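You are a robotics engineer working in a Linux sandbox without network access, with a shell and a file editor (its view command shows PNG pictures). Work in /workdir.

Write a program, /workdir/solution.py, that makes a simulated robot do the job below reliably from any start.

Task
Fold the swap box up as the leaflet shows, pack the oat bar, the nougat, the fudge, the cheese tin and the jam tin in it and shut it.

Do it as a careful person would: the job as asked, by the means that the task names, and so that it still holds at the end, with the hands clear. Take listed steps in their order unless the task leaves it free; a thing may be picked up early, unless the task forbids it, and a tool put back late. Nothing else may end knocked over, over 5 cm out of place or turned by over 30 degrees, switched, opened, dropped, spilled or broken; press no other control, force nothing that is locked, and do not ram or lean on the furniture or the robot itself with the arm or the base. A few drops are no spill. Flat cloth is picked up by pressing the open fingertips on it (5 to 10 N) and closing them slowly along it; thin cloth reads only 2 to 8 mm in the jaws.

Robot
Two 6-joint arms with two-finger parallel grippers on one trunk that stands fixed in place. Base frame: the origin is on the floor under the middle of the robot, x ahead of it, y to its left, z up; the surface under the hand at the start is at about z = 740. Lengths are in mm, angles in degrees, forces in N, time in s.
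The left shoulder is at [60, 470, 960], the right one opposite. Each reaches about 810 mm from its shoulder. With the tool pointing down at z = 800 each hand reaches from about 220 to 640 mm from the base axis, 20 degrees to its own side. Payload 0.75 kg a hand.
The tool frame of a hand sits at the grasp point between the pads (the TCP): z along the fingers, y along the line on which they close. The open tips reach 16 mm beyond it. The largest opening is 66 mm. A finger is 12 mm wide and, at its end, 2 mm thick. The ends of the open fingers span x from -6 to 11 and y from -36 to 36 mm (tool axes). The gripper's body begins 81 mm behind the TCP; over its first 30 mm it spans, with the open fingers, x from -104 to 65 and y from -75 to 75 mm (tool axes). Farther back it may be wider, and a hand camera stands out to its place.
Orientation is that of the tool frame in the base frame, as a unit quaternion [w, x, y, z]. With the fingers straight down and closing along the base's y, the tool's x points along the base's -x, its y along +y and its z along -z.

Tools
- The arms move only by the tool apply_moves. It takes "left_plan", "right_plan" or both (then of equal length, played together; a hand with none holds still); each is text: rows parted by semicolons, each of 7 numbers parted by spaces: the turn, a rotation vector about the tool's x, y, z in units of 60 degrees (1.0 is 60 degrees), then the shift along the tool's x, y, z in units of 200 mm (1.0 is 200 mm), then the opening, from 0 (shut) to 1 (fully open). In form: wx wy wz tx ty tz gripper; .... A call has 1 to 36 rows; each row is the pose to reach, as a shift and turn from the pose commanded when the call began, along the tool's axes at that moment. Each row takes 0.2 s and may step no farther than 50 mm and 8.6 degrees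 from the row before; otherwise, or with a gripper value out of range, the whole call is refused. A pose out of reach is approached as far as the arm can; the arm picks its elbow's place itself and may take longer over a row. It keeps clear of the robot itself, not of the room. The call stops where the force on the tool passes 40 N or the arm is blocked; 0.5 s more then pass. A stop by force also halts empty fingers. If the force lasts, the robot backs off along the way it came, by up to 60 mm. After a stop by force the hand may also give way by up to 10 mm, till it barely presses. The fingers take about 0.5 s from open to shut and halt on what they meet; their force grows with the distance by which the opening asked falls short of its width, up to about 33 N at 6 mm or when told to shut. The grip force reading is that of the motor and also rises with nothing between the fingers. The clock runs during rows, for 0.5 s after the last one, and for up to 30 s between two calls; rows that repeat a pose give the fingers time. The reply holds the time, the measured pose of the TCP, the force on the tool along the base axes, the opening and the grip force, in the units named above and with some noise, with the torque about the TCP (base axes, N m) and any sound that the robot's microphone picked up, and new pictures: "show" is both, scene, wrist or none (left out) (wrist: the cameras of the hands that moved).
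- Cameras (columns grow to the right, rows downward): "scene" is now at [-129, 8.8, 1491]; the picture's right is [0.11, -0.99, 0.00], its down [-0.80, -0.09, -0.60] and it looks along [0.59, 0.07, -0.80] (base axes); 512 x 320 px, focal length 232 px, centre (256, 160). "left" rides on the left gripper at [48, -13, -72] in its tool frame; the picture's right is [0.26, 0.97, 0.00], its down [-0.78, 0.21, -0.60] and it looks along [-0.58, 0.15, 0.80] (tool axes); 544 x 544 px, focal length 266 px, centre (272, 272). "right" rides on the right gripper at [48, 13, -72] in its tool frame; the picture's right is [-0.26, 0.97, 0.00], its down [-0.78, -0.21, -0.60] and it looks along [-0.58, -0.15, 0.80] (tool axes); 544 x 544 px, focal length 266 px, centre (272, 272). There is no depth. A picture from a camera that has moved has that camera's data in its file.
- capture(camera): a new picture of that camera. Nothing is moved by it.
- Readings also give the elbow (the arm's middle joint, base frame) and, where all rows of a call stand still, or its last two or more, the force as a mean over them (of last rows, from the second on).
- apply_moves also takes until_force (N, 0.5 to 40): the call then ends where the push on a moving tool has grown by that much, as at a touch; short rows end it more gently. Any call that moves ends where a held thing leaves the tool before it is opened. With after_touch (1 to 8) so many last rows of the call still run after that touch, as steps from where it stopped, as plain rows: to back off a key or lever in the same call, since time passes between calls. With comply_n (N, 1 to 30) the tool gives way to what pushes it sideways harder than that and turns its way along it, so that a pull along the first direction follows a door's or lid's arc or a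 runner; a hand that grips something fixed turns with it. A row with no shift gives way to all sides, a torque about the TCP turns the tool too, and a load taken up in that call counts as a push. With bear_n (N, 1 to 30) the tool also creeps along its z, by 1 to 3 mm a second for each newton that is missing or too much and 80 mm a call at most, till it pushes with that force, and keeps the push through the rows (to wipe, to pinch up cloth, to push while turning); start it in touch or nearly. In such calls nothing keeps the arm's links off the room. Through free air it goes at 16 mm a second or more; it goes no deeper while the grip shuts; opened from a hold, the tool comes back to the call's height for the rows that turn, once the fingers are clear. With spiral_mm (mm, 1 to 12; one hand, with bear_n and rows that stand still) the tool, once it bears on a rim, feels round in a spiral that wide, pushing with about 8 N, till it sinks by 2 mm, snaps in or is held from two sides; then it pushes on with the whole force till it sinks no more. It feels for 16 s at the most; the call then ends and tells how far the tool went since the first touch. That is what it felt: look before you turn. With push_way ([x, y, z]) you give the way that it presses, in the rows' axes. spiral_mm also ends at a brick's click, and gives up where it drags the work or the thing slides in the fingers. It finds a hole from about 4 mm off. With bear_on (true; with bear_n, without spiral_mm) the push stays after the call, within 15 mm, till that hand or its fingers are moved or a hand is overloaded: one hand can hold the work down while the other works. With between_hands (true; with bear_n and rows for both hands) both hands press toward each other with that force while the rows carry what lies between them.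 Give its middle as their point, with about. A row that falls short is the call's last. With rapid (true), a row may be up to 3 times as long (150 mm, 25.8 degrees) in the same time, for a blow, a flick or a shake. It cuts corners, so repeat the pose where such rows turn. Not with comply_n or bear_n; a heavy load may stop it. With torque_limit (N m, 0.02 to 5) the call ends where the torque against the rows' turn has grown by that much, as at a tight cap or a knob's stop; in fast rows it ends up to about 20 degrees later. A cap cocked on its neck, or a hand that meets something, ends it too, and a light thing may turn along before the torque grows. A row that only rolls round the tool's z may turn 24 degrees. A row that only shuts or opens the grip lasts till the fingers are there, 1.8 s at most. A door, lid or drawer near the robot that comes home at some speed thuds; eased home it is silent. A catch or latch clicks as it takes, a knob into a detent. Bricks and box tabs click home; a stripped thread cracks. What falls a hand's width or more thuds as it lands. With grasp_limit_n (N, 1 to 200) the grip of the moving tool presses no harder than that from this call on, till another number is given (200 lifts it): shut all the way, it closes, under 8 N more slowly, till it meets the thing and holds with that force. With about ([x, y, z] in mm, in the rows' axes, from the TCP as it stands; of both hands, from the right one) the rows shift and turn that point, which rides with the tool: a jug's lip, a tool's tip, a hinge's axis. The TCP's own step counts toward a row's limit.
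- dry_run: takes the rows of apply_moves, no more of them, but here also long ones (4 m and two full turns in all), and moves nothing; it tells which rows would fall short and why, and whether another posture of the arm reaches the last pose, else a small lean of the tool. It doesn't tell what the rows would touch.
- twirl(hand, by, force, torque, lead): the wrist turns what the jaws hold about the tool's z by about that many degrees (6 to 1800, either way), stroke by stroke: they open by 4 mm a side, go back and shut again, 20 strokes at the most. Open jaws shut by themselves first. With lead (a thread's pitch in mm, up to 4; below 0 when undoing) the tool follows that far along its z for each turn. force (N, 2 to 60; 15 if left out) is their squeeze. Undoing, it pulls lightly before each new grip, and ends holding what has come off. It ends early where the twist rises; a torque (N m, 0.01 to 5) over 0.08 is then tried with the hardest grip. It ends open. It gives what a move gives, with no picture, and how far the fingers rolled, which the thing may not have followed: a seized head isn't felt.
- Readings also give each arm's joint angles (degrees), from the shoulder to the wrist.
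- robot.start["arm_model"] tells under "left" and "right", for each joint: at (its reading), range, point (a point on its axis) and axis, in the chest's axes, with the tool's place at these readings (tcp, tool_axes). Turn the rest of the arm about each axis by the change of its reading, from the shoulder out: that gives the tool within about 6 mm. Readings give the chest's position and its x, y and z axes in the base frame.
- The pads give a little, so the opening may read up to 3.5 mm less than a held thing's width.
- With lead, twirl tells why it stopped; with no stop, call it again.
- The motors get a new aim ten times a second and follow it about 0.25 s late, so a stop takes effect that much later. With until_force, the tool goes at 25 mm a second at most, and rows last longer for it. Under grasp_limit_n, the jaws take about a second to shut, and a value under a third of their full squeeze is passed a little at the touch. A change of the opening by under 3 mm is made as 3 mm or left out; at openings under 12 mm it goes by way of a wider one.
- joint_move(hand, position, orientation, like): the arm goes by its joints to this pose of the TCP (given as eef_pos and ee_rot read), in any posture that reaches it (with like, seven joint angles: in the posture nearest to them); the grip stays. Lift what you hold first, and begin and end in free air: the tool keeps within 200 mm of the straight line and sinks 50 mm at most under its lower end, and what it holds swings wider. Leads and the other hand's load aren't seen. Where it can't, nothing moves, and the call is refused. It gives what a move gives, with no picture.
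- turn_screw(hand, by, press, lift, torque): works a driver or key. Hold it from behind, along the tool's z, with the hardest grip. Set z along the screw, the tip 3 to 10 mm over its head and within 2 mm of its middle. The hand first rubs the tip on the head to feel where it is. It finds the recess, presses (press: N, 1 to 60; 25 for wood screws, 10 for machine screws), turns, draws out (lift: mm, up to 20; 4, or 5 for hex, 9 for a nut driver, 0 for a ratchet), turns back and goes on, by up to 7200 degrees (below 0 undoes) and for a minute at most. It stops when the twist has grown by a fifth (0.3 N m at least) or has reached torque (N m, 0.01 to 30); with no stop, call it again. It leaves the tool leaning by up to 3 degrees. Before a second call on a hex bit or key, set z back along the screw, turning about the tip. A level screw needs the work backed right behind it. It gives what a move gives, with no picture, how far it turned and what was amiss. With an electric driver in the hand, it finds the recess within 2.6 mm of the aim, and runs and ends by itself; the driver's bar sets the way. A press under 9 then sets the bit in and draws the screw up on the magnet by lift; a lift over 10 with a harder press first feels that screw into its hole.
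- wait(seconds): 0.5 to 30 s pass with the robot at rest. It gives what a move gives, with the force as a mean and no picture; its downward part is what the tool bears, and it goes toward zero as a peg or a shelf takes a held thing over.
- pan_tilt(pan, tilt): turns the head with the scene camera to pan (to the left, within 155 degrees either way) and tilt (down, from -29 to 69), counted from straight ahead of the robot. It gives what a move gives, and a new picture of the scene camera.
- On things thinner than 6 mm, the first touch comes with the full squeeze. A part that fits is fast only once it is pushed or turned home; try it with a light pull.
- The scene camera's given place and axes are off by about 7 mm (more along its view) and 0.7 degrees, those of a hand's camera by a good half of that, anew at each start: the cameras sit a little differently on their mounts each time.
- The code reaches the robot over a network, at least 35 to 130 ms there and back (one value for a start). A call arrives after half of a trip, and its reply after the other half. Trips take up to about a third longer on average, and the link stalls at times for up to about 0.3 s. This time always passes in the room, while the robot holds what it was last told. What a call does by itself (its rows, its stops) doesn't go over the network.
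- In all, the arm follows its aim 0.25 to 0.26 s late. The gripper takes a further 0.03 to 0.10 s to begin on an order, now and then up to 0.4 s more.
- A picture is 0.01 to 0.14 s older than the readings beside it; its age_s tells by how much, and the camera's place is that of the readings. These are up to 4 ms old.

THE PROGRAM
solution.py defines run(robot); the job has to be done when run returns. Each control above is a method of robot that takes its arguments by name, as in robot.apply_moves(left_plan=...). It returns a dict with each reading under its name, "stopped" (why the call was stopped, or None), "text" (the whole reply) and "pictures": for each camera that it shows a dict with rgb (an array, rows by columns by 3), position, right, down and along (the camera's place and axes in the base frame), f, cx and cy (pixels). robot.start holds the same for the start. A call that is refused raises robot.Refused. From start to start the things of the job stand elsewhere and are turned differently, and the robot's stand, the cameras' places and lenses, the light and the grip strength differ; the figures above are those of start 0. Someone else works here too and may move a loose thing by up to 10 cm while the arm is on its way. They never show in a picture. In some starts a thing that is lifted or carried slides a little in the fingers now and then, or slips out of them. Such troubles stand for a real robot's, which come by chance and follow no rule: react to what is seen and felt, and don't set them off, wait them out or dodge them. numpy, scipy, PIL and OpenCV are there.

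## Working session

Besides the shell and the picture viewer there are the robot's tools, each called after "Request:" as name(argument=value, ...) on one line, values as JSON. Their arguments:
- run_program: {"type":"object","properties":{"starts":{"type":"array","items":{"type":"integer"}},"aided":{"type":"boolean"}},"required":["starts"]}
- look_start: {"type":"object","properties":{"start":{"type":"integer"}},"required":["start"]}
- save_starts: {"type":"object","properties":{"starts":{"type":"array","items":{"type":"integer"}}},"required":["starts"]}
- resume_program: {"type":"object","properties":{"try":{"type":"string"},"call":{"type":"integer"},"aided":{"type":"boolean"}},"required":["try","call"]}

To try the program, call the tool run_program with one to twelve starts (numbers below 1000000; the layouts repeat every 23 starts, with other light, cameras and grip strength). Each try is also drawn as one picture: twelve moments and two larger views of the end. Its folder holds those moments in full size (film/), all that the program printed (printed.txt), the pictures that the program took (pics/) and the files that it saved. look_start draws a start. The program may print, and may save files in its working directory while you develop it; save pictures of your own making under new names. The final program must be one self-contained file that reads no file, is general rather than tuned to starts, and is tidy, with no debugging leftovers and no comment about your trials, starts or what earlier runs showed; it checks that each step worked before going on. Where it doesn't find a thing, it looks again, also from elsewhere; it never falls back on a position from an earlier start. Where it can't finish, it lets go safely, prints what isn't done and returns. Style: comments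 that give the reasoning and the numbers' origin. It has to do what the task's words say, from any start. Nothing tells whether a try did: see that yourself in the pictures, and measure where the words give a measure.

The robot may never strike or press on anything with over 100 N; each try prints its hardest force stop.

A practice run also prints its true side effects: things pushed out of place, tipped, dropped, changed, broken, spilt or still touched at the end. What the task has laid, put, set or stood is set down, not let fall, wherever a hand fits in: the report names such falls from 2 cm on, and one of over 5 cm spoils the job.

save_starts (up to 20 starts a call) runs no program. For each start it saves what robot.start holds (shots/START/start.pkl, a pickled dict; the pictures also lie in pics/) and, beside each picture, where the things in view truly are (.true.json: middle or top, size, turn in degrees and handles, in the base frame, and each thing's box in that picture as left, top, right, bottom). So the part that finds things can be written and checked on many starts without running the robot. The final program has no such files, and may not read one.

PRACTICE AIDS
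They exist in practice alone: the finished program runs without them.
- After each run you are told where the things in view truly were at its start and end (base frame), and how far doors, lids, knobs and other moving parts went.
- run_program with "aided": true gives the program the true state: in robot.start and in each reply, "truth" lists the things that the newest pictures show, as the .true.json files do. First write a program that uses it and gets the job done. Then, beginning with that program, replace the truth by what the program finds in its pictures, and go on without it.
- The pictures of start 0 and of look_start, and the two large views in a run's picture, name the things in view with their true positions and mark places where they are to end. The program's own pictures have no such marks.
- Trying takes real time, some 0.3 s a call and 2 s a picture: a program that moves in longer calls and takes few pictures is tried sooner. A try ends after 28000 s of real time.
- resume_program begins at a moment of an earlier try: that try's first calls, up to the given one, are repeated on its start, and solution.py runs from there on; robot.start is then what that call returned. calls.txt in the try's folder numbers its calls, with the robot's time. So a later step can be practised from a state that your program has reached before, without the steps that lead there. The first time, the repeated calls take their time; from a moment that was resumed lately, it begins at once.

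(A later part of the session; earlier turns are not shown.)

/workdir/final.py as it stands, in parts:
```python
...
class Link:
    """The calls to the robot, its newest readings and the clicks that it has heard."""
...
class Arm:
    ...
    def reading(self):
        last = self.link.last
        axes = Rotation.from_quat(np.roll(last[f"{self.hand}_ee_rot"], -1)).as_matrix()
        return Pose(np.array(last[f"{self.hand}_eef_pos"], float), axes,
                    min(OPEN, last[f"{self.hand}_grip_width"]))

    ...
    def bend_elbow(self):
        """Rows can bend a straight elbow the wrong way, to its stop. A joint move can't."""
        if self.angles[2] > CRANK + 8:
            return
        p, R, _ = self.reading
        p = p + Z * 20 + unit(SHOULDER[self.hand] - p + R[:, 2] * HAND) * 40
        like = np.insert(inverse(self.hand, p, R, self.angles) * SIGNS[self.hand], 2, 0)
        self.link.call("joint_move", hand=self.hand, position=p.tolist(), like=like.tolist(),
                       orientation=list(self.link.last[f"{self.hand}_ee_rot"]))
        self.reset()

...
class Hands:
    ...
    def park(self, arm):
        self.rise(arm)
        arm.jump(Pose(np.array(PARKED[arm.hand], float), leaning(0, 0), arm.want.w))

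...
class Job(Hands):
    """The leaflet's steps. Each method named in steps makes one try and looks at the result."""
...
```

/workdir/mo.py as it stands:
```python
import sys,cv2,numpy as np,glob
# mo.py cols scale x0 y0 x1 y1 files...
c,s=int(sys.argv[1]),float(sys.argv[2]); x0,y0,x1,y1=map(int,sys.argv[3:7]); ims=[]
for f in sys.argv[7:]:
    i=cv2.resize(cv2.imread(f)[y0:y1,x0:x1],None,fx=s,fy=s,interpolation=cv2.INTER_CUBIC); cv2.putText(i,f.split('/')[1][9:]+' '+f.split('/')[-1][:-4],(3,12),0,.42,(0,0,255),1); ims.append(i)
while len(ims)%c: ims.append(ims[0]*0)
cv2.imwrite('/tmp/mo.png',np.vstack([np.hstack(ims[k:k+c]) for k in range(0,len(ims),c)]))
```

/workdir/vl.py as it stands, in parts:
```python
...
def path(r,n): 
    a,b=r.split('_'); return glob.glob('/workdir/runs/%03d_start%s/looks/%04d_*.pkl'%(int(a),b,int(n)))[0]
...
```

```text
truly, at the start (base frame, mm): swap box middle [384.0, 97.0, 741.0], turned 32.0 degrees; oat bar middle [256.0, -239.0, 749.0], turned -86.0 degrees; swap box inside top [383.0, 98.0, 743.0], turned 32.0 degrees; nougat middle [423.0, -178.0, 749.0], turned -78.0 degrees; fudge middle [504.0, -129.0, 748.0], turned -76.0 degrees; cheese tin middle [292.0, -355.0, 749.0], turned -76.0 degrees; jam tin middle [400.0, -337.0, 749.0], turned -53.0 degrees; swap box left side middle [276.0, 31.0, 741.0], turned to 0.0 degrees (shut 90.0, open 0.0); swap box left front ear middle [338.0, -69.0, 741.0], turned to -0.0 degrees (shut 90.0, open 0.0); swap box front wall middle [444.0, -2.0, 741.0], turned to -0.0 degrees (shut 90.0, open 0.0); swap box wall top middle [459.0, -26.0, 741.0], turned to -0.0 degrees (shut 90.0, open 0.0); swap box inner wall middle [473.0, -49.0, 741.0], turned to -0.0 degrees (shut 90.0, open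 0.0); swap box left back ear middle [216.0, 129.0, 741.0], turned to 0.0 degrees (shut 90.0, open 0.0); swap box back wall middle [323.0, 196.0, 741.0], turned to -0.0 degrees (shut 90.0, open 0.0); swap box right side middle [491.0, 163.0, 741.0], turned to 0.0 degrees (shut 90.0, open 0.0); swap box right front ear middle [552.0, 63.0, 741.0], turned to -0.0 degrees (shut 90.0, open 0.0)
truly, at the end (base frame, mm): swap box middle [347.0, 44.0, 741.0], turned 3.0 degrees; oat bar middle [291.0, 79.0, 752.0], turned -88.0 degrees; swap box inside top [347.0, 46.0, 743.0], turned 3.0 degrees; nougat middle [401.0, 84.0, 752.0], turned -89.0 degrees; fudge middle [344.0, 91.0, 751.0], turned -88.0 degrees; cheese tin middle [304.0, 0.0, 752.0], turned -75.0 degrees; jam tin middle [392.0, 3.0, 752.0], turned -53.0 degrees; swap box wall top middle [352.0, -44.0, 791.0], turned to 83.2 degrees (shut 90.0, open 0.0); swap box front wall middle [352.0, -48.0, 766.0], turned to 89.5 degrees (shut 90.0, open 0.0); swap box inner wall middle [351.0, -40.0, 767.0], turned to 95.9 degrees (shut 90.0, open 0.0); swap box lid flap middle [351.0, -36.0, 764.0], turned to 85.4 degrees (shut 90.0, open 0.0); swap box lid middle [347.0, 51.0, 787.0], turned to 94.4 degrees (shut 90.0, open 0.0); swap box right side middle [448.0, 49.0, 766.0], turned to 91.2 degrees (shut 90.0, open 0.0); swap box right lid wing middle [441.0, 54.0, 768.0], turned to 97.0 degrees (shut 90.0, open 0.0); swap box left side middle [246.0, 39.0, 766.0], turned to 91.1 degrees (shut 90.0, open 0.0); swap box left lid wing middle [252.0, 44.0, 768.0], turned to 97.0 degrees (shut 90.0, open 0.0)
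truly, parts that move: swap box left side turns from 90 (shut) to 0 (open) degrees: 0 at the start, 0 to 160.2 on the way, 91.1 at the end; swap box left front ear turns from 90 (shut) to 0 (open) degrees: -0 at the start, -75.8 to 172 on the way, 89.6 at the end; swap box front wall turns from 90 (shut) to 0 (open) degrees: -0 at the start, -2 to 91 on the way, 89.5 at the end; swap box wall top turns from 90 (shut) to 0 (open) degrees: -0 at the start, -0.8 to 98.2 on the way, 83.2 at the end; swap box inner wall turns from 90 (shut) to 0 (open) degrees: -0 at the start, -0.4 to 110.2 on the way, 95.9 at the end; swap box left back ear turns from 90 (shut) to 0 (open) degrees: 0 at the start, -75.8 to 172 on the way, 89.5 at the end; swap box back wall turns from 90 (shut) to 0 (open) degrees: -0 at the start, -2.4 to 90.6 on the way, 87.6 at the end; swap box right side turns from 90 (shut) to 0 (open) degrees: 0 at the start, 0 to 161.4 on the way, 91.2 at the end
The box is folded, packed and shut.

start 104: the program ran to its end; ended at 1322 s after 839 calls; force stops 0; side effects: none; picture: runs/094_start104/film.png
truly, at the start (base frame, mm): swap box middle [378.0, 57.0, 741.0], turned -4.0 degrees; oat bar middle [305.0, -211.0, 749.0], turned -65.0 degrees; swap box inside top [378.0, 59.0, 743.0], turned -4.0 degrees; nougat middle [401.0, -229.0, 749.0], turned -69.0 degrees; fudge middle [490.0, -221.0, 748.0], turned -107.0 degrees; cheese tin middle [315.0, -351.0, 749.0], turned -80.0 degrees; jam tin middle [459.0, -330.0, 749.0], turned -60.0 degrees; swap box left side middle [252.0, 65.0, 741.0], turned to 0.0 degrees (shut 90.0, open 0.0); swap box front wall middle [371.0, -59.0, 741.0], turned to -0.0 degrees (shut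 90.0, open 0.0); swap box back wall middle [385.0, 173.0, 741.0], turned to -0.0 degrees (shut 90.0, open 0.0); swap box wall top middle [369.0, -87.0, 741.0], turned to -0.0 degrees (shut 90.0, open 0.0); swap box left front ear middle [245.0, -52.0, 741.0], turned to -0.0 degrees (shut 90.0, open 0.0); swap box right side middle [504.0, 49.0, 741.0], turned to 0.0 degrees (shut 90.0, open 0.0); swap box inner wall middle [368.0, -114.0, 741.0], turned to 0.0 degrees (shut 90.0, open 0.0); swap box left back ear middle [259.0, 180.0, 741.0], turned to 0.0 degrees (shut 90.0, open 0.0); swap box right front ear middle [497.0, -68.0, 741.0], turned to -0.0 degrees (shut 90.0, open 0.0)
truly, at the end (base frame, mm): swap box middle [334.0, 48.0, 741.0], turned 3.0 degrees; oat bar middle [278.0, 78.0, 752.0], turned -87.0 degrees; swap box inside top [334.0, 50.0, 743.0], turned 3.0 degrees; nougat middle [386.0, 84.0, 752.0], turned -87.0 degrees; fudge middle [331.0, 87.0, 751.0], turned -87.0 degrees; cheese tin middle [291.0, 1.0, 752.0], turned -76.0 degrees; jam tin middle [381.0, 2.0, 752.0], turned -57.0 degrees; swap box wall top middle [338.0, -41.0, 791.0], turned to 83.2 degrees (shut 90.0, open 0.0); swap box front wall middle [338.0, -44.0, 766.0], turned to 89.5 degrees (shut 90.0, open 0.0); swap box inner wall middle [338.0, -37.0, 767.0], turned to 95.9 degrees (shut 90.0, open 0.0); swap box lid flap middle [337.0, -32.0, 764.0], turned to 85.4 degrees (shut 90.0, open 0.0); swap box lid middle [334.0, 55.0, 787.0], turned to 94.4 degrees (shut 90.0, open 0.0); swap box right side middle [435.0, 52.0, 766.0], turned to 89.8 degrees (shut 90.0, open 0.0); swap box right lid wing middle [428.0, 56.0, 768.0], turned to 97.1 degrees (shut 90.0, open 0.0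); swap box left side middle [233.0, 43.0, 766.0], turned to 90.9 degrees (shut 90.0, open 0.0); swap box left lid wing middle [239.0, 48.0, 768.0], turned to 97.0 degrees (shut 90.0, open 0.0)
truly, parts that move: swap box left side turns from 90 (shut) to 0 (open) degrees: 0 at the start, 0 to 161.2 on the way, 90.9 at the end; swap box front wall turns from 90 (shut) to 0 (open) degrees: -0 at the start, -1.8 to 90.9 on the way, 89.5 at the end; swap box back wall turns from 90 (shut) to 0 (open) degrees: -0 at the start, -2.3 to 90.6 on the way, 87.8 at the end; swap box wall top turns from 90 (shut) to 0 (open) degrees: -0 at the start, -0.6 to 98.1 on the way, 83.2 at the end; swap box left front ear turns from 90 (shut) to 0 (open) degrees: -0 at the start, -78.8 to 172 on the way, 89.6 at the end; swap box right side turns from 90 (shut) to 0 (open) degrees: 0 at the start, 0 to 160.1 on the way, 89.8 at the end; swap box inner wall turns from 90 (shut) to 0 (open) degrees: 0 at the start, -0.3 to 110.3 on the way, 95.9 at the end; swap box left back ear turns from 90 (shut) to 0 (open) degrees: 0 at the start, -78.8 to 172 on the way, 92.2 at the end
The box is folded, packed and shut.

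start 106: the program ran to its end; ended at 1381 s after 884 calls; force stops 0; side effects: none; picture: runs/094_start106/film.png
truly, at the start (base frame, mm): swap box middle [407.0, 106.0, 741.0], turned -5.0 degrees; oat bar middle [346.0, -195.0, 749.0], turned -106.0 degrees; swap box inside top [407.0, 107.0, 743.0], turned -5.0 degrees; nougat middle [437.0, -178.0, 749.0], turned -81.0 degrees; fudge middle [538.0, -117.0, 748.0], turned -102.0 degrees; cheese tin middle [362.0, -354.0, 749.0], turned -94.0 degrees; jam tin middle [546.0, -308.0, 749.0], turned -77.0 degrees; swap box front wall middle [397.0, -10.0, 741.0], turned to -0.0 degrees (shut 90.0, open 0.0); swap box left front ear middle [272.0, -1.0, 741.0], turned to -0.0 degrees (shut 90.0, open 0.0); swap box wall top middle [395.0, -38.0, 741.0], turned to -0.0 degrees (shut 90.0, open 0.0); swap box left side middle [281.0, 116.0, 741.0], turned to 0.0 degrees (shut 90.0, open 0.0); swap box inner wall middle [393.0, -65.0, 741.0], turned to 0.0 degrees (shut 90.0, open 0.0); swap box right front ear middle [523.0, -22.0, 741.0], turned to -0.0 degrees (shut 90.0, open 0.0); swap box back wall middle [417.0, 222.0, 741.0], turned to -0.0 degrees (shut 90.0, open 0.0); swap box right side middle [533.0, 95.0, 741.0], turned to 0.0 degrees (shut 90.0, open 0.0); swap box left back ear middle [291.0, 232.0, 741.0], turned to 0.0 degrees (shut 90.0, open 0.0)
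truly, at the end (base frame, mm): swap box middle [333.0, 40.0, 741.0], turned 3.0 degrees; oat bar middle [275.0, 71.0, 752.0], turned -88.0 degrees; swap box inside top [333.0, 42.0, 743.0], turned 3.0 degrees; nougat middle [388.0, 74.0, 752.0], turned -87.0 degrees; fudge middle [328.0, 78.0, 751.0], turned -87.0 degrees; cheese tin middle [291.0, -5.0, 752.0], turned -91.0 degrees; jam tin middle [379.0, -2.0, 752.0], turned -74.0 degrees; swap box wall top middle [338.0, -48.0, 791.0], turned to 85.0 degrees (shut 90.0, open 0.0); swap box front wall middle [338.0, -52.0, 766.0], turned to 89.4 degrees (shut 90.0, open 0.0); swap box inner wall middle [337.0, -45.0, 767.0], turned to 94.2 degrees (shut 90.0, open 0.0); swap box lid flap middle [337.0, -40.0, 766.0], turned to 86.0 degrees (shut 90.0, open 0.0); swap box lid middle [333.0, 47.0, 788.0], turned to 93.7 degrees (shut 90.0, open 0.0); swap box right side middle [434.0, 45.0, 766.0], turned to 90.7 degrees (shut 90.0, open 0.0); swap box right lid wing middle [427.0, 49.0, 769.0], turned to 98.2 degrees (shut 90.0, open 0.0); swap box left lid wing middle [239.0, 40.0, 769.0], turned to 97.2 degrees (shut 90.0, open 0.0); swap box left side middle [232.0, 35.0, 766.0], turned to 89.9 degrees (shut 90.0, open 0.0)
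truly, parts that move: swap box front wall turns from 90 (shut) to 0 (open) degrees: -0 at the start, -1.1 to 91.1 on the way, 89.4 at the end; swap box left front ear turns from 90 (shut) to 0 (open) degrees: -0 at the start, -74.5 to 172 on the way, 89.6 at the end; swap box wall top turns from 90 (shut) to 0 (open) degrees: -0 at the start, -0.6 to 97.9 on the way, 85 at the end; swap box left side turns from 90 (shut) to 0 (open) degrees: 0 at the start, 0 to 159.9 on the way, 89.9 at the end; swap box inner wall turns from 90 (shut) to 0 (open) degrees: 0 at the start, -0.3 to 110.7 on the way, 94.2 at the end; swap box right front ear turns from 90 (shut) to 0 (open) degrees: -0 at the start, -78.1 to 172 on the way, 89.6 at the end; swap box back wall turns from 90 (shut) to 0 (open) degrees: -0 at the start, -2.2 to 90.6 on the way, 87.7 at the end; swap box right side turns from 90 (shut) to 0 (open) degrees: 0 at the start, 0 to 161 on the way, 90.7 at the end
The box is folded, packed and shut.

start 107: the program ran to its end; ended at 1338 s after 851 calls; force stops 0; side effects: none; picture: runs/094_start107/film.png
truly, at the start (base frame, mm): swap box middle [446.0, 27.0, 741.0], turned -11.0 degrees; oat bar middle [231.0, -254.0, 749.0], turned -97.0 degrees; swap box inside top [446.0, 29.0, 743.0], turned -11.0 degrees; nougat middle [391.0, -236.0, 749.0], turned -67.0 degrees; fudge middle [467.0, -266.0, 748.0], turned -89.0 degrees; cheese tin middle [304.0, -281.0, 749.0], turned -68.0 degrees; jam tin middle [521.0, -379.0, 749.0], turned -48.0 degrees; swap box left side middle [322.0, 52.0, 741.0], turned to 0.0 degrees (shut 90.0, open 0.0); swap box left front ear middle [299.0, -63.0, 741.0], turned to -0.0 degrees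 (shut 90.0, open 0.0); napkin middle [439.0, -630.0, 758.0], its own corners [[389.0, -542.0, 746.0], [350.0, -713.0, 746.0], [529.0, -729.0, 754.0], [530.0, -558.0, 746.0]], 34% lying open; swap box left back ear middle [345.0, 166.0, 741.0], turned to 0.0 degrees (shut 90.0, open 0.0); wooden tray middle [440.0, -630.0, 755.0], turned -90.0 degrees; swap box front wall middle [423.0, -87.0, 741.0], turned to -0.0 degrees (shut 90.0, open 0.0); swap box wall top middle [418.0, -114.0, 741.0], turned to -0.0 degrees (shut 90.0, open 0.0); swap box inner wall middle [412.0, -141.0, 741.0], turned to 0.0 degrees (shut 90.0, open 0.0); swap box back wall middle [469.0, 142.0, 741.0], turned to -0.0 degrees (shut 90.0, open 0.0)
truly, at the end (base frame, mm): swap box middle [334.0, 42.0, 741.0], turned 2.0 degrees; oat bar middle [277.0, 73.0, 752.0], turned -88.0 degrees; swap box inside top [334.0, 44.0, 743.0], turned 2.0 degrees; nougat middle [389.0, 79.0, 752.0], turned -88.0 degrees; fudge middle [333.0, 83.0, 751.0], turned -88.0 degrees; cheese tin middle [295.0, -3.0, 752.0], turned -68.0 degrees; jam tin middle [384.0, 0.0, 752.0], turned -51.0 degrees; swap box wall top middle [337.0, -47.0, 791.0], turned to 83.4 degrees (shut 90.0, open 0.0); swap box front wall middle [338.0, -50.0, 766.0], turned to 89.5 degrees (shut 90.0, open 0.0); swap box inner wall middle [337.0, -43.0, 767.0], turned to 95.7 degrees (shut 90.0, open 0.0); swap box lid flap middle [337.0, -38.0, 764.0], turned to 85.4 degrees (shut 90.0, open 0.0); swap box lid middle [334.0, 49.0, 787.0], turned to 94.4 degrees (shut 90.0, open 0.0); swap box right side middle [436.0, 46.0, 766.0], turned to 89.7 degrees (shut 90.0, open 0.0); swap box right lid wing middle [428.0, 50.0, 768.0],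 turned to 97.7 degrees (shut 90.0, open 0.0); video camera middle [380.0, 500.0, 780.0], turned -90.0 degrees; swap box left side middle [233.0, 38.0, 766.0], turned to 90.2 degrees (shut 90.0, open 0.0)
truly, parts that move: swap box left side turns from 90 (shut) to 0 (open) degrees: 0 at the start, 0 to 161.3 on the way, 90.2 at the end; swap box left front ear turns from 90 (shut) to 0 (open) degrees: -0 at the start, -78.9 to 172 on the way, 89.6 at the end; swap box left back ear turns from 90 (shut) to 0 (open) degrees: 0 at the start, -78.9 to 172 on the way, 91.5 at the end; swap box front wall turns from 90 (shut) to 0 (open) degrees: -0 at the start, -0.8 to 90.7 on the way, 89.5 at the end; swap box wall top turns from 90 (shut) to 0 (open) degrees: -0 at the start, -0.6 to 97.8 on the way, 83.4 at the end; swap box inner wall turns from 90 (shut) to 0 (open) degrees: 0 at the start, -0.3 to 109.9 on the way, 95.7 at the end; swap box back wall turns from 90 (shut) to 0 (open) degrees: -0 at the start, -2.4 to 90.6 on the way, 87.7 at the end; swap box right front ear turns from 90 (shut) to 0 (open) degrees: -0 at the start, -78.8 to 172 on the way, 89.6 at the end
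The box is folded, packed and shut.

start 108: the program ran to its end; ended at 1358 s after 843 calls; force stops 0; side effects: none; picture: runs/094_start108/film.png
truly, at the start (base frame, mm): swap box middle [429.0, 89.0, 741.0], turned 19.0 degrees; oat bar middle [303.0, -207.0, 749.0], turned -64.0 degrees; swap box inside top [428.0, 91.0, 743.0], turned 19.0 degrees; nougat middle [416.0, -202.0, 749.0], turned -101.0 degrees; fudge middle [519.0, -162.0, 748.0], turned -79.0 degrees; cheese tin middle [287.0, -335.0, 749.0], turned -91.0 degrees; jam tin middle [402.0, -308.0, 749.0], turned -83.0 degrees; swap box left side middle [309.0, 49.0, 741.0], turned to 0.0 degrees (shut 90.0, open 0.0); swap box left front ear middle [347.0, -63.0, 741.0], turned to -0.0 degrees (shut 90.0, open 0.0); swap box front wall middle [466.0, -21.0, 741.0], turned to -0.0 degrees (shut 90.0, open 0.0); swap box left back ear middle [273.0, 158.0, 741.0], turned to 0.0 degrees (shut 90.0, open 0.0); napkin middle [439.0, -580.0, 758.0], its own corners [[389.0, -492.0, 746.0], [350.0, -663.0, 746.0], [529.0, -679.0, 754.0], [530.0, -508.0, 746.0]], 34% lying open; swap box wall top middle [475.0, -48.0, 741.0], turned to -0.0 degrees (shut 90.0, open 0.0); wooden tray middle [440.0, -580.0, 755.0], turned -90.0 degrees; swap box back wall middle [392.0, 199.0, 741.0], turned to -0.0 degrees (shut 90.0, open 0.0); swap box inner wall middle [484.0, -73.0, 741.0], turned to 0.0 degrees (shut 90.0, open 0.0)
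truly, at the end (base frame, mm): swap box middle [335.0, 51.0, 741.0], turned 3.0 degrees; oat bar middle [277.0, 83.0, 752.0], turned -87.0 degrees; swap box inside top [335.0, 52.0, 743.0], turned 3.0 degrees; nougat middle [389.0, 89.0, 752.0], turned -86.0 degrees; fudge middle [332.0, 92.0, 751.0], turned -88.0 degrees; cheese tin middle [293.0, 6.0, 752.0], turned -88.0 degrees; jam tin middle [384.0, 7.0, 752.0], turned -79.0 degrees; swap box wall top middle [340.0, -38.0, 791.0], turned to 79.5 degrees (shut 90.0, open 0.0); swap box front wall middle [340.0, -41.0, 766.0], turned to 89.5 degrees (shut 90.0, open 0.0); swap box inner wall middle [340.0, -34.0, 768.0], turned to 99.5 degrees (shut 90.0, open 0.0); swap box lid flap middle [340.0, -29.0, 764.0], turned to 85.6 degrees (shut 90.0, open 0.0); swap box lid middle [335.0, 57.0, 787.0], turned to 94.2 degrees (shut 90.0, open 0.0); swap box right side middle [437.0, 56.0, 766.0], turned to 89.7 degrees (shut 90.0, open 0.0); swap box right lid wing middle [429.0, 60.0, 768.0], turned to 97.5 degrees (shut 90.0, open 0.0); swap box left side middle [234.0, 45.0, 766.0], turned to 89.7 degrees (shut 90.0, open 0.0); swap box left lid wing middle [240.0, 49.0, 768.0], turned to 96.6 degrees (shut 90.0, open 0.0)
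truly, parts that move: swap box left side turns from 90 (shut) to 0 (open) degrees: 0 at the start, 0 to 159.5 on the way, 89.7 at the end; swap box left front ear turns from 90 (shut) to 0 (open) degrees: -0 at the start, -73.6 to 172 on the way, 89.6 at the end; swap box front wall turns from 90 (shut) to 0 (open) degrees: -0 at the start, -0.5 to 91.9 on the way, 89.5 at the end; swap box left back ear turns from 90 (shut) to 0 (open) degrees: 0 at the start, -73.5 to 172 on the way, 91.9 at the end; swap box wall top turns from 90 (shut) to 0 (open) degrees: -0 at the start, -0.4 to 88.5 on the way, 79.5 at the end; swap box back wall turns from 90 (shut) to 0 (open) degrees: -0 at the start, -2.3 to 90.6 on the way, 88 at the end; swap box inner wall turns from 90 (shut) to 0 (open) degrees: 0 at the start, -0.1 to 109.8 on the way, 99.5 at the end; swap box right side turns from 90 (shut) to 0 (open) degrees: 0 at the start, 0 to 160 on the way, 89.7 at the end
The box is folded, packed and shut.

start 109: the program ran to its end; ended at 1331 s after 841 calls; force stops 0; side effects: none; picture: runs/094_start109/film.png
truly, at the start (base frame, mm): swap box middle [365.0, 109.0, 741.0], turned 3.0 degrees; oat bar middle [303.0, -180.0, 749.0], turned -77.0 degrees; swap box inside top [365.0, 110.0, 743.0], turned 3.0 degrees; nougat middle [379.0, -160.0, 749.0], turned -72.0 degrees; fudge middle [495.0, -215.0, 748.0], turned -59.0 degrees; cheese tin middle [310.0, -304.0, 749.0], turned -93.0 degrees; jam tin middle [448.0, -318.0, 749.0], turned -84.0 degrees; swap box left front ear middle [246.0, -16.0, 741.0], turned to -0.0 degrees (shut 90.0, open 0.0); swap box front wall middle [372.0, -8.0, 741.0], turned to -0.0 degrees (shut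 90.0, open 0.0); swap box wall top middle [373.0, -35.0, 741.0], turned to -0.0 degrees (shut 90.0, open 0.0); swap box left side middle [239.0, 101.0, 741.0], turned to 0.0 degrees (shut 90.0, open 0.0); swap box inner wall middle [375.0, -63.0, 741.0], turned to 0.0 degrees (shut 90.0, open 0.0); napkin middle [489.0, -580.0, 758.0], its own corners [[439.0, -492.0, 746.0], [400.0, -663.0, 746.0], [579.0, -679.0, 754.0], [580.0, -508.0, 746.0]], 34% lying open; wooden tray middle [490.0, -580.0, 755.0], turned -90.0 degrees; swap box right front ear middle [498.0, -2.0, 741.0], turned to -0.0 degrees (shut 90.0, open 0.0); swap box left back ear middle [233.0, 217.0, 741.0], turned to 0.0 degrees (shut 90.0, open 0.0)
truly, at the end (base frame, mm): swap box middle [344.0, 55.0, 741.0], turned 4.0 degrees; swap box wall top middle [351.0, -33.0, 791.0], turned to 83.6 degrees (shut 90.0, open 0.0); swap box front wall middle [351.0, -36.0, 766.0], turned to 89.4 degrees (shut 90.0, open 0.0); swap box inner wall middle [350.0, -29.0, 767.0], turned to 95.5 degrees (shut 90.0, open 0.0); swap box lid middle [343.0, 62.0, 787.0], turned to 94.6 degrees (shut 90.0, open 0.0); swap box right side middle [445.0, 63.0, 766.0], turned to 90.7 degrees (shut 90.0, open 0.0); swap box left side middle [243.0, 48.0, 766.0], turned to 90.6 degrees (shut 90.0, open 0.0); swap box left lid wing middle [250.0, 53.0, 768.0], turned to 98.9 degrees (shut 90.0, open 0.0); swap box back wall middle [337.0, 148.0, 766.0], turned to 87.6 degrees (shut 90.0, open 0.0); video camera middle [430.0, 550.0, 780.0], turned -90.0 degrees; napkin middle [489.0, -580.0, 758.0], its own corners [[439.0, -492.0, 746.0], [400.0, -663.0, 746.0], [579.0, -679.0, 754.0], [580.0, -508.0, 746.0]], 34%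 lying open; wooden tray middle [490.0, -580.0, 755.0], turned -90.0 degrees; box leaflet middle [743.0, 19.0, 873.0], turned -90.0 degrees
truly, parts that move: swap box left front ear turns from 90 (shut) to 0 (open) degrees: -0 at the start, -75.6 to 172 on the way, 89.6 at the end; swap box front wall turns from 90 (shut) to 0 (open) degrees: -0 at the start, -0.3 to 90.9 on the way, 89.4 at the end; swap box wall top turns from 90 (shut) to 0 (open) degrees: -0 at the start, -0.4 to 98 on the way, 83.6 at the end; swap box left side turns from 90 (shut) to 0 (open) degrees: 0 at the start, 0 to 160.2 on the way, 90.6 at the end; swap box inner wall turns from 90 (shut) to 0 (open) degrees: 0 at the start, -0.1 to 110.6 on the way, 95.5 at the end; swap box right front ear turns from 90 (shut) to 0 (open) degrees: -0 at the start, -78.9 to 172 on the way, 89.6 at the end; swap box left back ear turns from 90 (shut) to 0 (open) degrees: 0 at the start, -75.5 to 172 on the way, 92.6 at the end; swap box right side turns from 90 (shut) to 0 (open) degrees: 0 at the start, 0 to 161.6 on the way, 90.7 at the end
The box is folded, packed and shut.
```

```bash
cd /workdir; for s in 59 542 546; do head -14 runs/094_start$s/calls.txt | awk '{printf "%s:%s:%s ", $1,$2,$4}'; echo; done; grep -c joint_move runs/094_start*/calls.txt | tr '\n' ' '; grep joint_move runs/094_start59/calls.txt; python3 - <<'E'
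import glob,cv2,numpy as np
rows=[]
for s in (59,542,546,100,101,102,103,104,106,107,108,109):
    sc=sorted(glob.glob(f'runs/094_start{s}/pics/*_scene.png')); r=sorted(glob.glob(f'runs/094_start{s}/pics/*_right.png'))
    a=cv2.resize(cv2.imread(r[-2])[100:480,60:484],(255,230),interpolation=cv2.INTER_AREA); b=cv2.resize(cv2.imread(sc[-1])[90:250,150:330],(255,230),interpolation=cv2.INTER_CUBIC)
    cv2.putText(a,str(s),(3,16),0,.6,(0,0,255),2); rows.append(np.hstack([a,b]))
cv2.imwrite('/tmp/mo.png',np.vstack([np.hstack(rows[k:k+3]) for k in range(0,12,3)]))
E
```

```text
1:1.2:pan_tilt 2:3.1:apply_moves 3:4.6:joint_move 4:8.2:apply_moves 5:9.9:joint_move 6:10.8:joint_move 7:11.9:pan_tilt 8:12.7:apply_moves 9:13.6:joint_move 10:16.1:apply_moves 11:17.8:joint_move 12:18.7:joint_move 13:19.8:pan_tilt 14:20.7:apply_moves 
1:1.4:pan_tilt 2:3.2:apply_moves 3:4.6:joint_move 4:7.0:apply_moves 5:7.1:capture 6:10.5:apply_moves 7:11.3:apply_moves 8:11.4:capture 9:15.6:apply_moves 10:16.4:apply_moves 11:16.4:capture 12:18.8:apply_moves 13:19.5:apply_moves 14:19.6:capture 
1:1.2:pan_tilt 2:2.9:apply_moves 3:4.3:joint_move 4:6.7:apply_moves 5:6.8:capture 6:10.2:apply_moves 7:10.9:apply_moves 8:11.0:capture 9:15.2:apply_moves 10:15.9:apply_moves 11:15.9:capture 12:18.1:apply_moves 13:18.9:apply_moves 14:18.9:capture 
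runs/094_start100/calls.txt:0 runs/094_start101/calls.txt:0 runs/094_start102/calls.txt:0 runs/094_start103/calls.txt:0 runs/094_start104/calls.txt:0 runs/094_start106/calls.txt:0 runs/094_start107/calls.txt:0 runs/094_start108/calls.txt:0 runs/094_start109/calls.txt:0 runs/094_start542/calls.txt:1 runs/094_start546/calls.txt:1 runs/094_start59/calls.txt:8 3 4.6 s joint_move
5 9.9 s joint_move
6 10.8 s joint_move
9 13.6 s joint_move
11 17.8 s joint_move
12 18.7 s joint_move
15 21.5 s joint_move
17 25.6 s joint_move
```

View /tmp/mo.png

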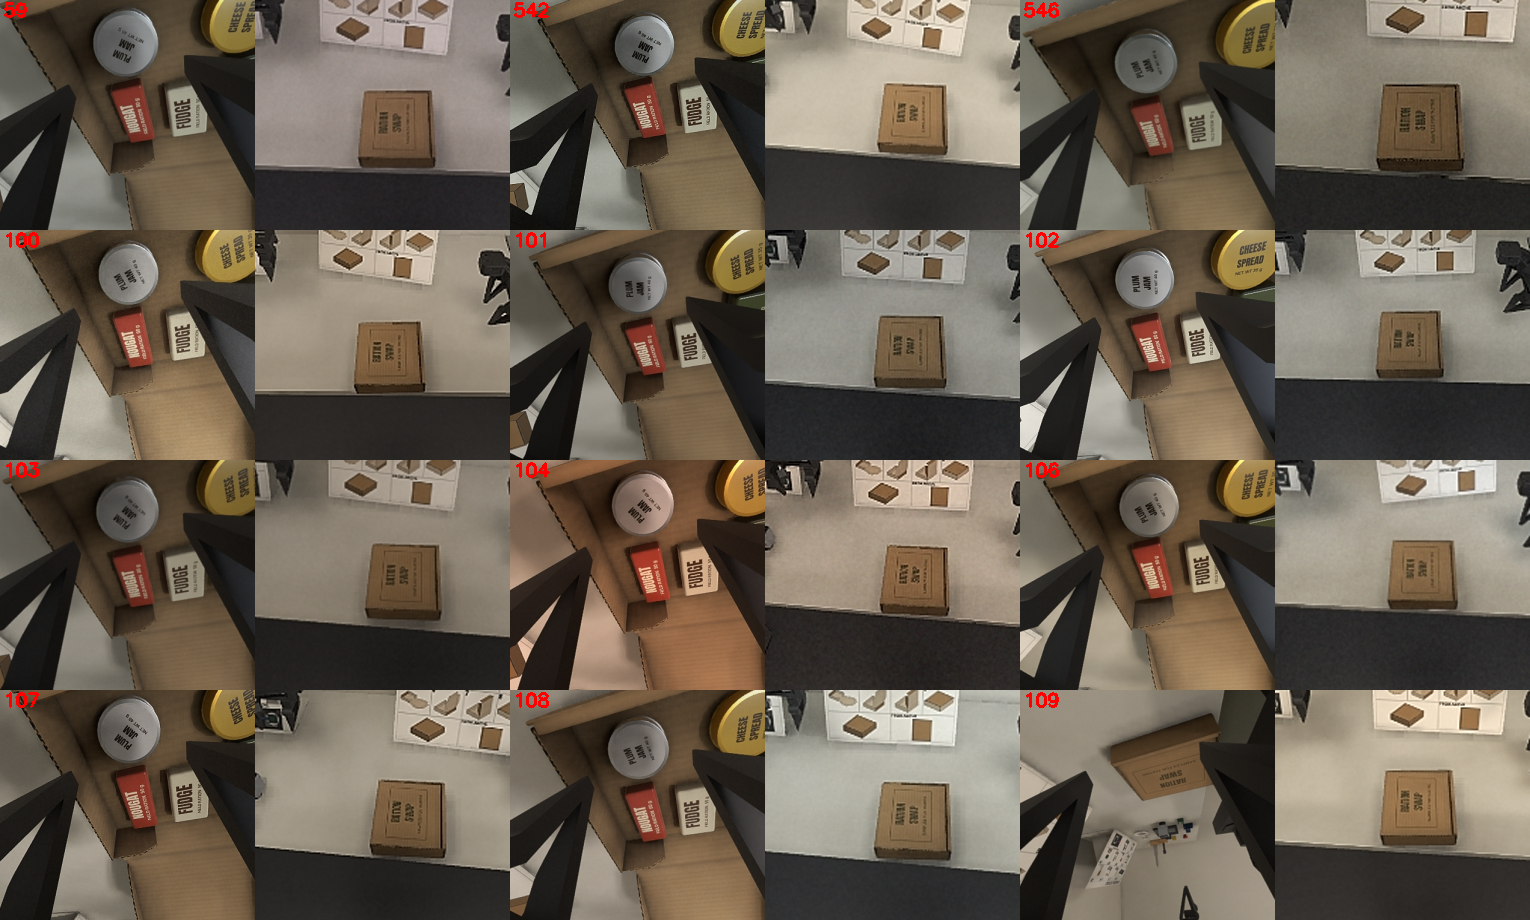

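```bash
cd /workdir; ls runs/094_start109/pics | grep png | tail -14 | tr '\n' ' '; tail -32 runs/094_start109/calls.txt | awk '{printf "%s:%s:%s ", $1,$2,substr($4,1,5)}'; P=runs/094_start109/pics; python3 mo.py 3 0.8 0 0 544 544 $(ls $P/*_right.png | tail -4 | head -1) $(ls $P/*_left.png | tail -1) $(ls $P/*_right.png | tail -3 | head -1)
cat > solution.py <<'E'
import sys; sys.path.insert(0,'/workdir')
from final import *
np.set_printoptions(precision=1,suppress=True,linewidth=200)
def run(robot):
    j=Job(robot); a=j.left; c=Link.call
    def call(self,name,**kw):
        r=c(self,name,**kw); print(name,kw.get('like') and np.array(kw['like']),kw.get('position') and np.array(kw['position']),'->',a.angles,a.reading.p,r['stopped'],r['text'][:160].replace('\n',' ') if name=='joint_move' else ''); return r
    Link.call=call
    print(a.angles,a.reading.p)
    for k in range(2):
        try: j.park(a)
        except Trouble as t: print('T',t)
E
```

```text
769_right.png 774_right.png 787_right.png 792_right.png 804_right.png 807_scene.png 808_left.png 809_right.png 856_scene.png 857_right.png 860_scene.png 861_left.png 876_scene.png 877_right.png 810:1278.1:apply 811:1279.5:apply 812:1280.7:apply 813:1282.5:apply 814:1286.3:apply 815:1289.9:wait 816:1293.7:apply 817:1294.5:apply 818:1294.6:captu 819:1294.7:captu 820:1297.0:apply 821:1297.8:apply 822:1297.8:captu 823:1297.9:captu 824:1302.2:apply 825:1303.2:apply 826:1305.0:apply 827:1307.4:apply 828:1308.8:apply 829:1310.6:apply 830:1311.8:apply 831:1313.2:apply 832:1314.2:apply 833:1316.0:apply 834:1317.8:apply 835:1321.4:wait 836:1325.2:apply 837:1326.0:apply 838:1326.0:captu 839:1326.1:captu 840:1330.3:apply 841:1331.1:apply 
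```

View /tmp/mo.png

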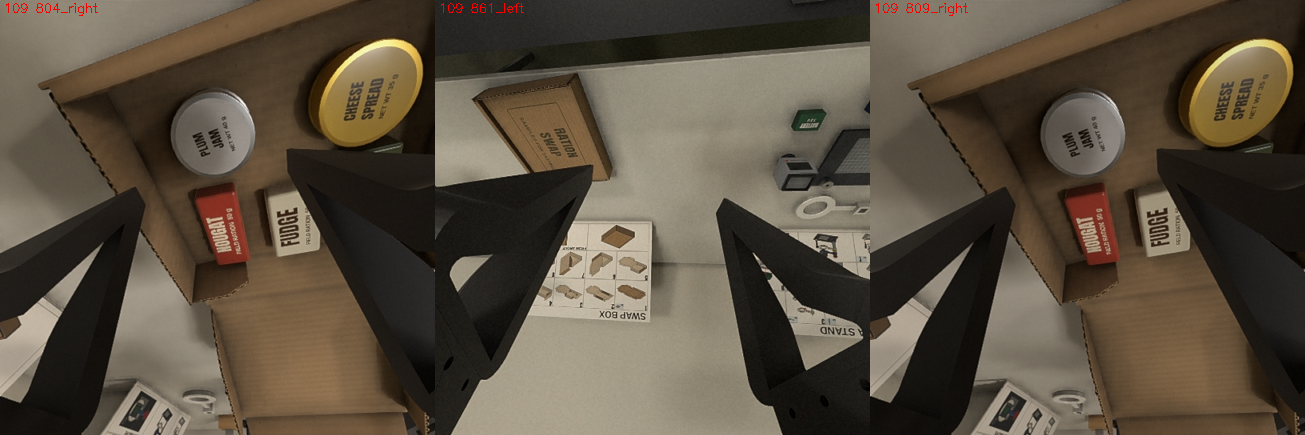

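Request:
run_program(starts=[59], aided=true)

```text
start 59: the program ran to its end; ended at 8 s after 4 calls; force stops 0; side effects: none; picture: runs/095_start59/film.png
truly, at the start (base frame, mm): swap box middle [414.0, 42.0, 741.0], turned 32.0 degrees; oat bar middle [308.0, -204.0, 749.0], turned -101.0 degrees; swap box inside top [413.0, 43.0, 743.0], turned 32.0 degrees; nougat middle [450.0, -224.0, 749.0], turned -92.0 degrees; fudge middle [531.0, -226.0, 748.0], turned -80.0 degrees; cheese tin middle [337.0, -312.0, 749.0], turned -101.0 degrees; jam tin middle [480.0, -319.0, 749.0], turned -40.0 degrees; swap box left side middle [308.0, -25.0, 741.0], turned to 0.0 degrees (shut 90.0, open 0.0); swap box left back ear middle [246.0, 73.0, 741.0], turned to 0.0 degrees (shut 90.0, open 0.0); swap box back wall middle [352.0, 140.0, 741.0], turned to -0.0 degrees (shut 90.0, open 0.0); swap box left front ear middle [370.0, -125.0, 741.0], turned to -0.0 degrees (shut 90.0, open 0.0); swap box front wall middle [476.0, -57.0, 741.0], turned to -0.0 degrees (shut 90.0, open 0.0); swap box wall top middle [491.0, -80.0, 741.0], turned to -0.0 degrees (shut 90.0, open 0.0); napkin middle [489.0, -580.0, 758.0], its own corners [[439.0, -492.0, 746.0], [400.0, -663.0, 746.0], [579.0, -679.0, 754.0], [580.0, -508.0, 746.0]], 34% lying open; wooden tray middle [490.0, -580.0, 755.0], turned -90.0 degrees; swap box inner wall middle [506.0, -103.0, 741.0], turned to -0.0 degrees (shut 90.0, open 0.0)
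truly, at the end (base frame, mm): swap box middle [414.0, 42.0, 741.0], turned 32.0 degrees; oat bar middle [308.0, -204.0, 749.0], turned -101.0 degrees; swap box inside top [413.0, 43.0, 743.0], turned 32.0 degrees; nougat middle [450.0, -224.0, 749.0], turned -92.0 degrees; fudge middle [531.0, -226.0, 748.0], turned -80.0 degrees; cheese tin middle [337.0, -312.0, 749.0], turned -101.0 degrees; jam tin middle [480.0, -319.0, 749.0], turned -40.0 degrees; swap box right lid wing middle [390.0, 299.0, 741.0], turned to 0.0 degrees (shut 90.0, open 0.0); napkin middle [489.0, -580.0, 758.0], its own corners [[439.0, -492.0, 746.0], [400.0, -663.0, 746.0], [579.0, -679.0, 754.0], [580.0, -508.0, 746.0]], 34% lying open; swap box lid flap middle [236.0, 324.0, 741.0], turned to 0.0 degrees (shut 90.0, open 0.0); swap box lid middle [293.0, 234.0, 741.0], turned to -0.0 degrees (shut 90.0, open 0.0); wooden tray middle [490.0, -580.0, 755.0], turned -90.0 degrees; video camera middle [430.0, 550.0, 780.0], turned -90.0 degrees; swap box right back ear middle [459.0, 207.0, 741.0], turned to 0.0 degrees (shut 90.0, open 0.0); swap box left front ear middle [370.0, -125.0, 741.0], turned to -0.0 degrees (shut 90.0, open 0.0); swap box back wall middle [352.0, 140.0, 741.0], turned to -0.0 degrees (shut 90.0, open 0.0)
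truly, parts that move: swap box left side turns from 90 (shut) to 0 (open) degrees: 0 at the start, 0 to 0 on the way, 0 at the end; swap box left back ear turns from 90 (shut) to 0 (open) degrees: 0 at the start, 0 to 0 on the way, 0 at the end; swap box back wall turns from 90 (shut) to 0 (open) degrees: -0 at the start, -0 to -0 on the way, -0 at the end; swap box left front ear turns from 90 (shut) to 0 (open) degrees: -0 at the start, -0 to -0 on the way, -0 at the end; swap box front wall turns from 90 (shut) to 0 (open) degrees: -0 at the start, -0 to -0 on the way, -0 at the end; swap box wall top turns from 90 (shut) to 0 (open) degrees: -0 at the start, -0 to -0 on the way, -0 at the end; swap box inner wall turns from 90 (shut) to 0 (open) degrees: -0 at the start, -0 to -0 on the way, -0 at the end; swap box right side turns from 90 (shut) to 0 (open) degrees: 0 at the start, 0 to 0 on the way, 0 at the end
[-57.9  56.6  10.8  -0.  115.6 -57.5] [352.5   4.5 991.4]
joint_move [57.9 35.9  0.  48.7  0.  98.4 57.5] [332.8  35.8 996.1] -> [-57.9  61.3   0.8  -0.  124.  -57.5] [345.1  16.3 994.1] None t: 1.6 left_eef_pos: [345.1, 16.3, 994.1] left_ee_rot: [-0.028, 0.003, 0.999, 0.045] left_force: [-2.7, 5.4, -3.8] left_moment: [-0.18, -0.2, 0.08] left_grip_wi
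apply_moves None None -> [-26.2  54.    2.   -2.6 126.8 -27.8] [ 520.4  235.2 1056.5] stopped in row 12 (left hand): the arm was blocked; the commanded pose is now the measured one 
T stopped in row 12 (left hand): the arm was blocked; the commanded pose is now the measured one
joint_move [ 26.2  29.2   0.   48.5   2.1 105.1  26.8] [ 489.1  250.6 1056.9] -> [-26.2  30.4  48.8  -2.3 104.8 -26.9] [ 491.   249.1 1045.5] None t: 6.9 left_eef_pos: [491.0, 249.1, 1045.5] left_ee_rot: [-0.039, -0.002, 0.999, -0.002] left_force: [10.4, -5.4, 4.8] left_moment: [-0.03, -0.01, -0.01] left_g
apply_moves None None -> [-24.5  -4.   97.1   0.2  86.3 -24.2] [ 369.6  329.9 1047.4] None
```

```bash
cd /workdir && cat build.sh && wc -l v091.py src/*.py solution.py && cat solution.py | head -60 && grep -n "bend_elbow" -A45 src/p1.py | head -140
```

```text
#!/bin/bash
# build.sh dev|final
cd /workdir; cat src/p[1-4].py > final.py
if [ "$1" = final ]; then cp final.py solution.py; else (cat final.py; echo "import sys; sys.path.insert(0,'/workdir')"; cat src/dev.py) > solution.py; fi
  2088 v091.py
   101 src/dev.py
   461 src/p1.py
   579 src/p2.py
   326 src/p3.py
   722 src/p4.py
    12 solution.py
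  4289 total
import sys; sys.path.insert(0,'/workdir')
from final import *
np.set_printoptions(precision=1,suppress=True,linewidth=200)
def run(robot):
    j=Job(robot); a=j.left; c=Link.call
    def call(self,name,**kw):
        r=c(self,name,**kw); print(name,kw.get('like') and np.array(kw['like']),kw.get('position') and np.array(kw['position']),'->',a.angles,a.reading.p,r['stopped'],r['text'][:160].replace('\n',' ') if name=='joint_move' else ''); return r
    Link.call=call
    print(a.angles,a.reading.p)
    for k in range(2):
        try: j.park(a)
        except Trouble as t: print('T',t)
433:    def bend_elbow(self):
434-        """Rows can bend a straight elbow the wrong way, to its stop. A joint move can't."""
435-        if self.angles[2] > CRANK + 8:
436-            return
437-        p, R, _ = self.reading
438-        p = p + Z * 20 + unit(SHOULDER[self.hand] - p + R[:, 2] * HAND) * 40
439-        like = np.insert(inverse(self.hand, p, R, self.angles) * SIGNS[self.hand], 2, 0)
440-        self.link.call("joint_move", hand=self.hand, position=p.tolist(), like=like.tolist(),
441-                       orientation=list(self.link.last[f"{self.hand}_ee_rot"]))
442-        self.reset()
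443-
444-    def jump(self, pose):
445-        """Go through free air by the joints, so that the wrist can't wind up."""
446-        start, end = self.joints(self.want, self.q), self.joints(pose)
447-        if start is None or end is None:
448-            raise Trouble("a pose is out of reach")
449-        count = int(np.abs(end - start).max() / 15) + 1
450-        floor, path = min(pose.p[2], self.want.p[2]), []
451-        for q in np.linspace(start, end, count + 1)[1:]:
452-            p, R = forward(self.hand, q + self.lens.errors[:6])
453-            p = p + self.lens.errors[6:9]
454-            path.append(Pose(np.r_[p[:2], max(p[2], floor)], R, pose.w))
455-        self.go(*path, step=45, turn=8, load=0)
456-        # Nothing is touched here, so what is missing is an error in command. Up to
457-        # 2 degrees of it are the wrist's own friction.
458-        slip = self.pose.R @ self.want.R.T
459-        slip = slip if norm(turn_of(slip)) > 2 else np.eye(3)
460-        p, R, w = self.command
461-        self.command = Pose(p + self.pose.p - self.want.p, slip @ R, w)
```

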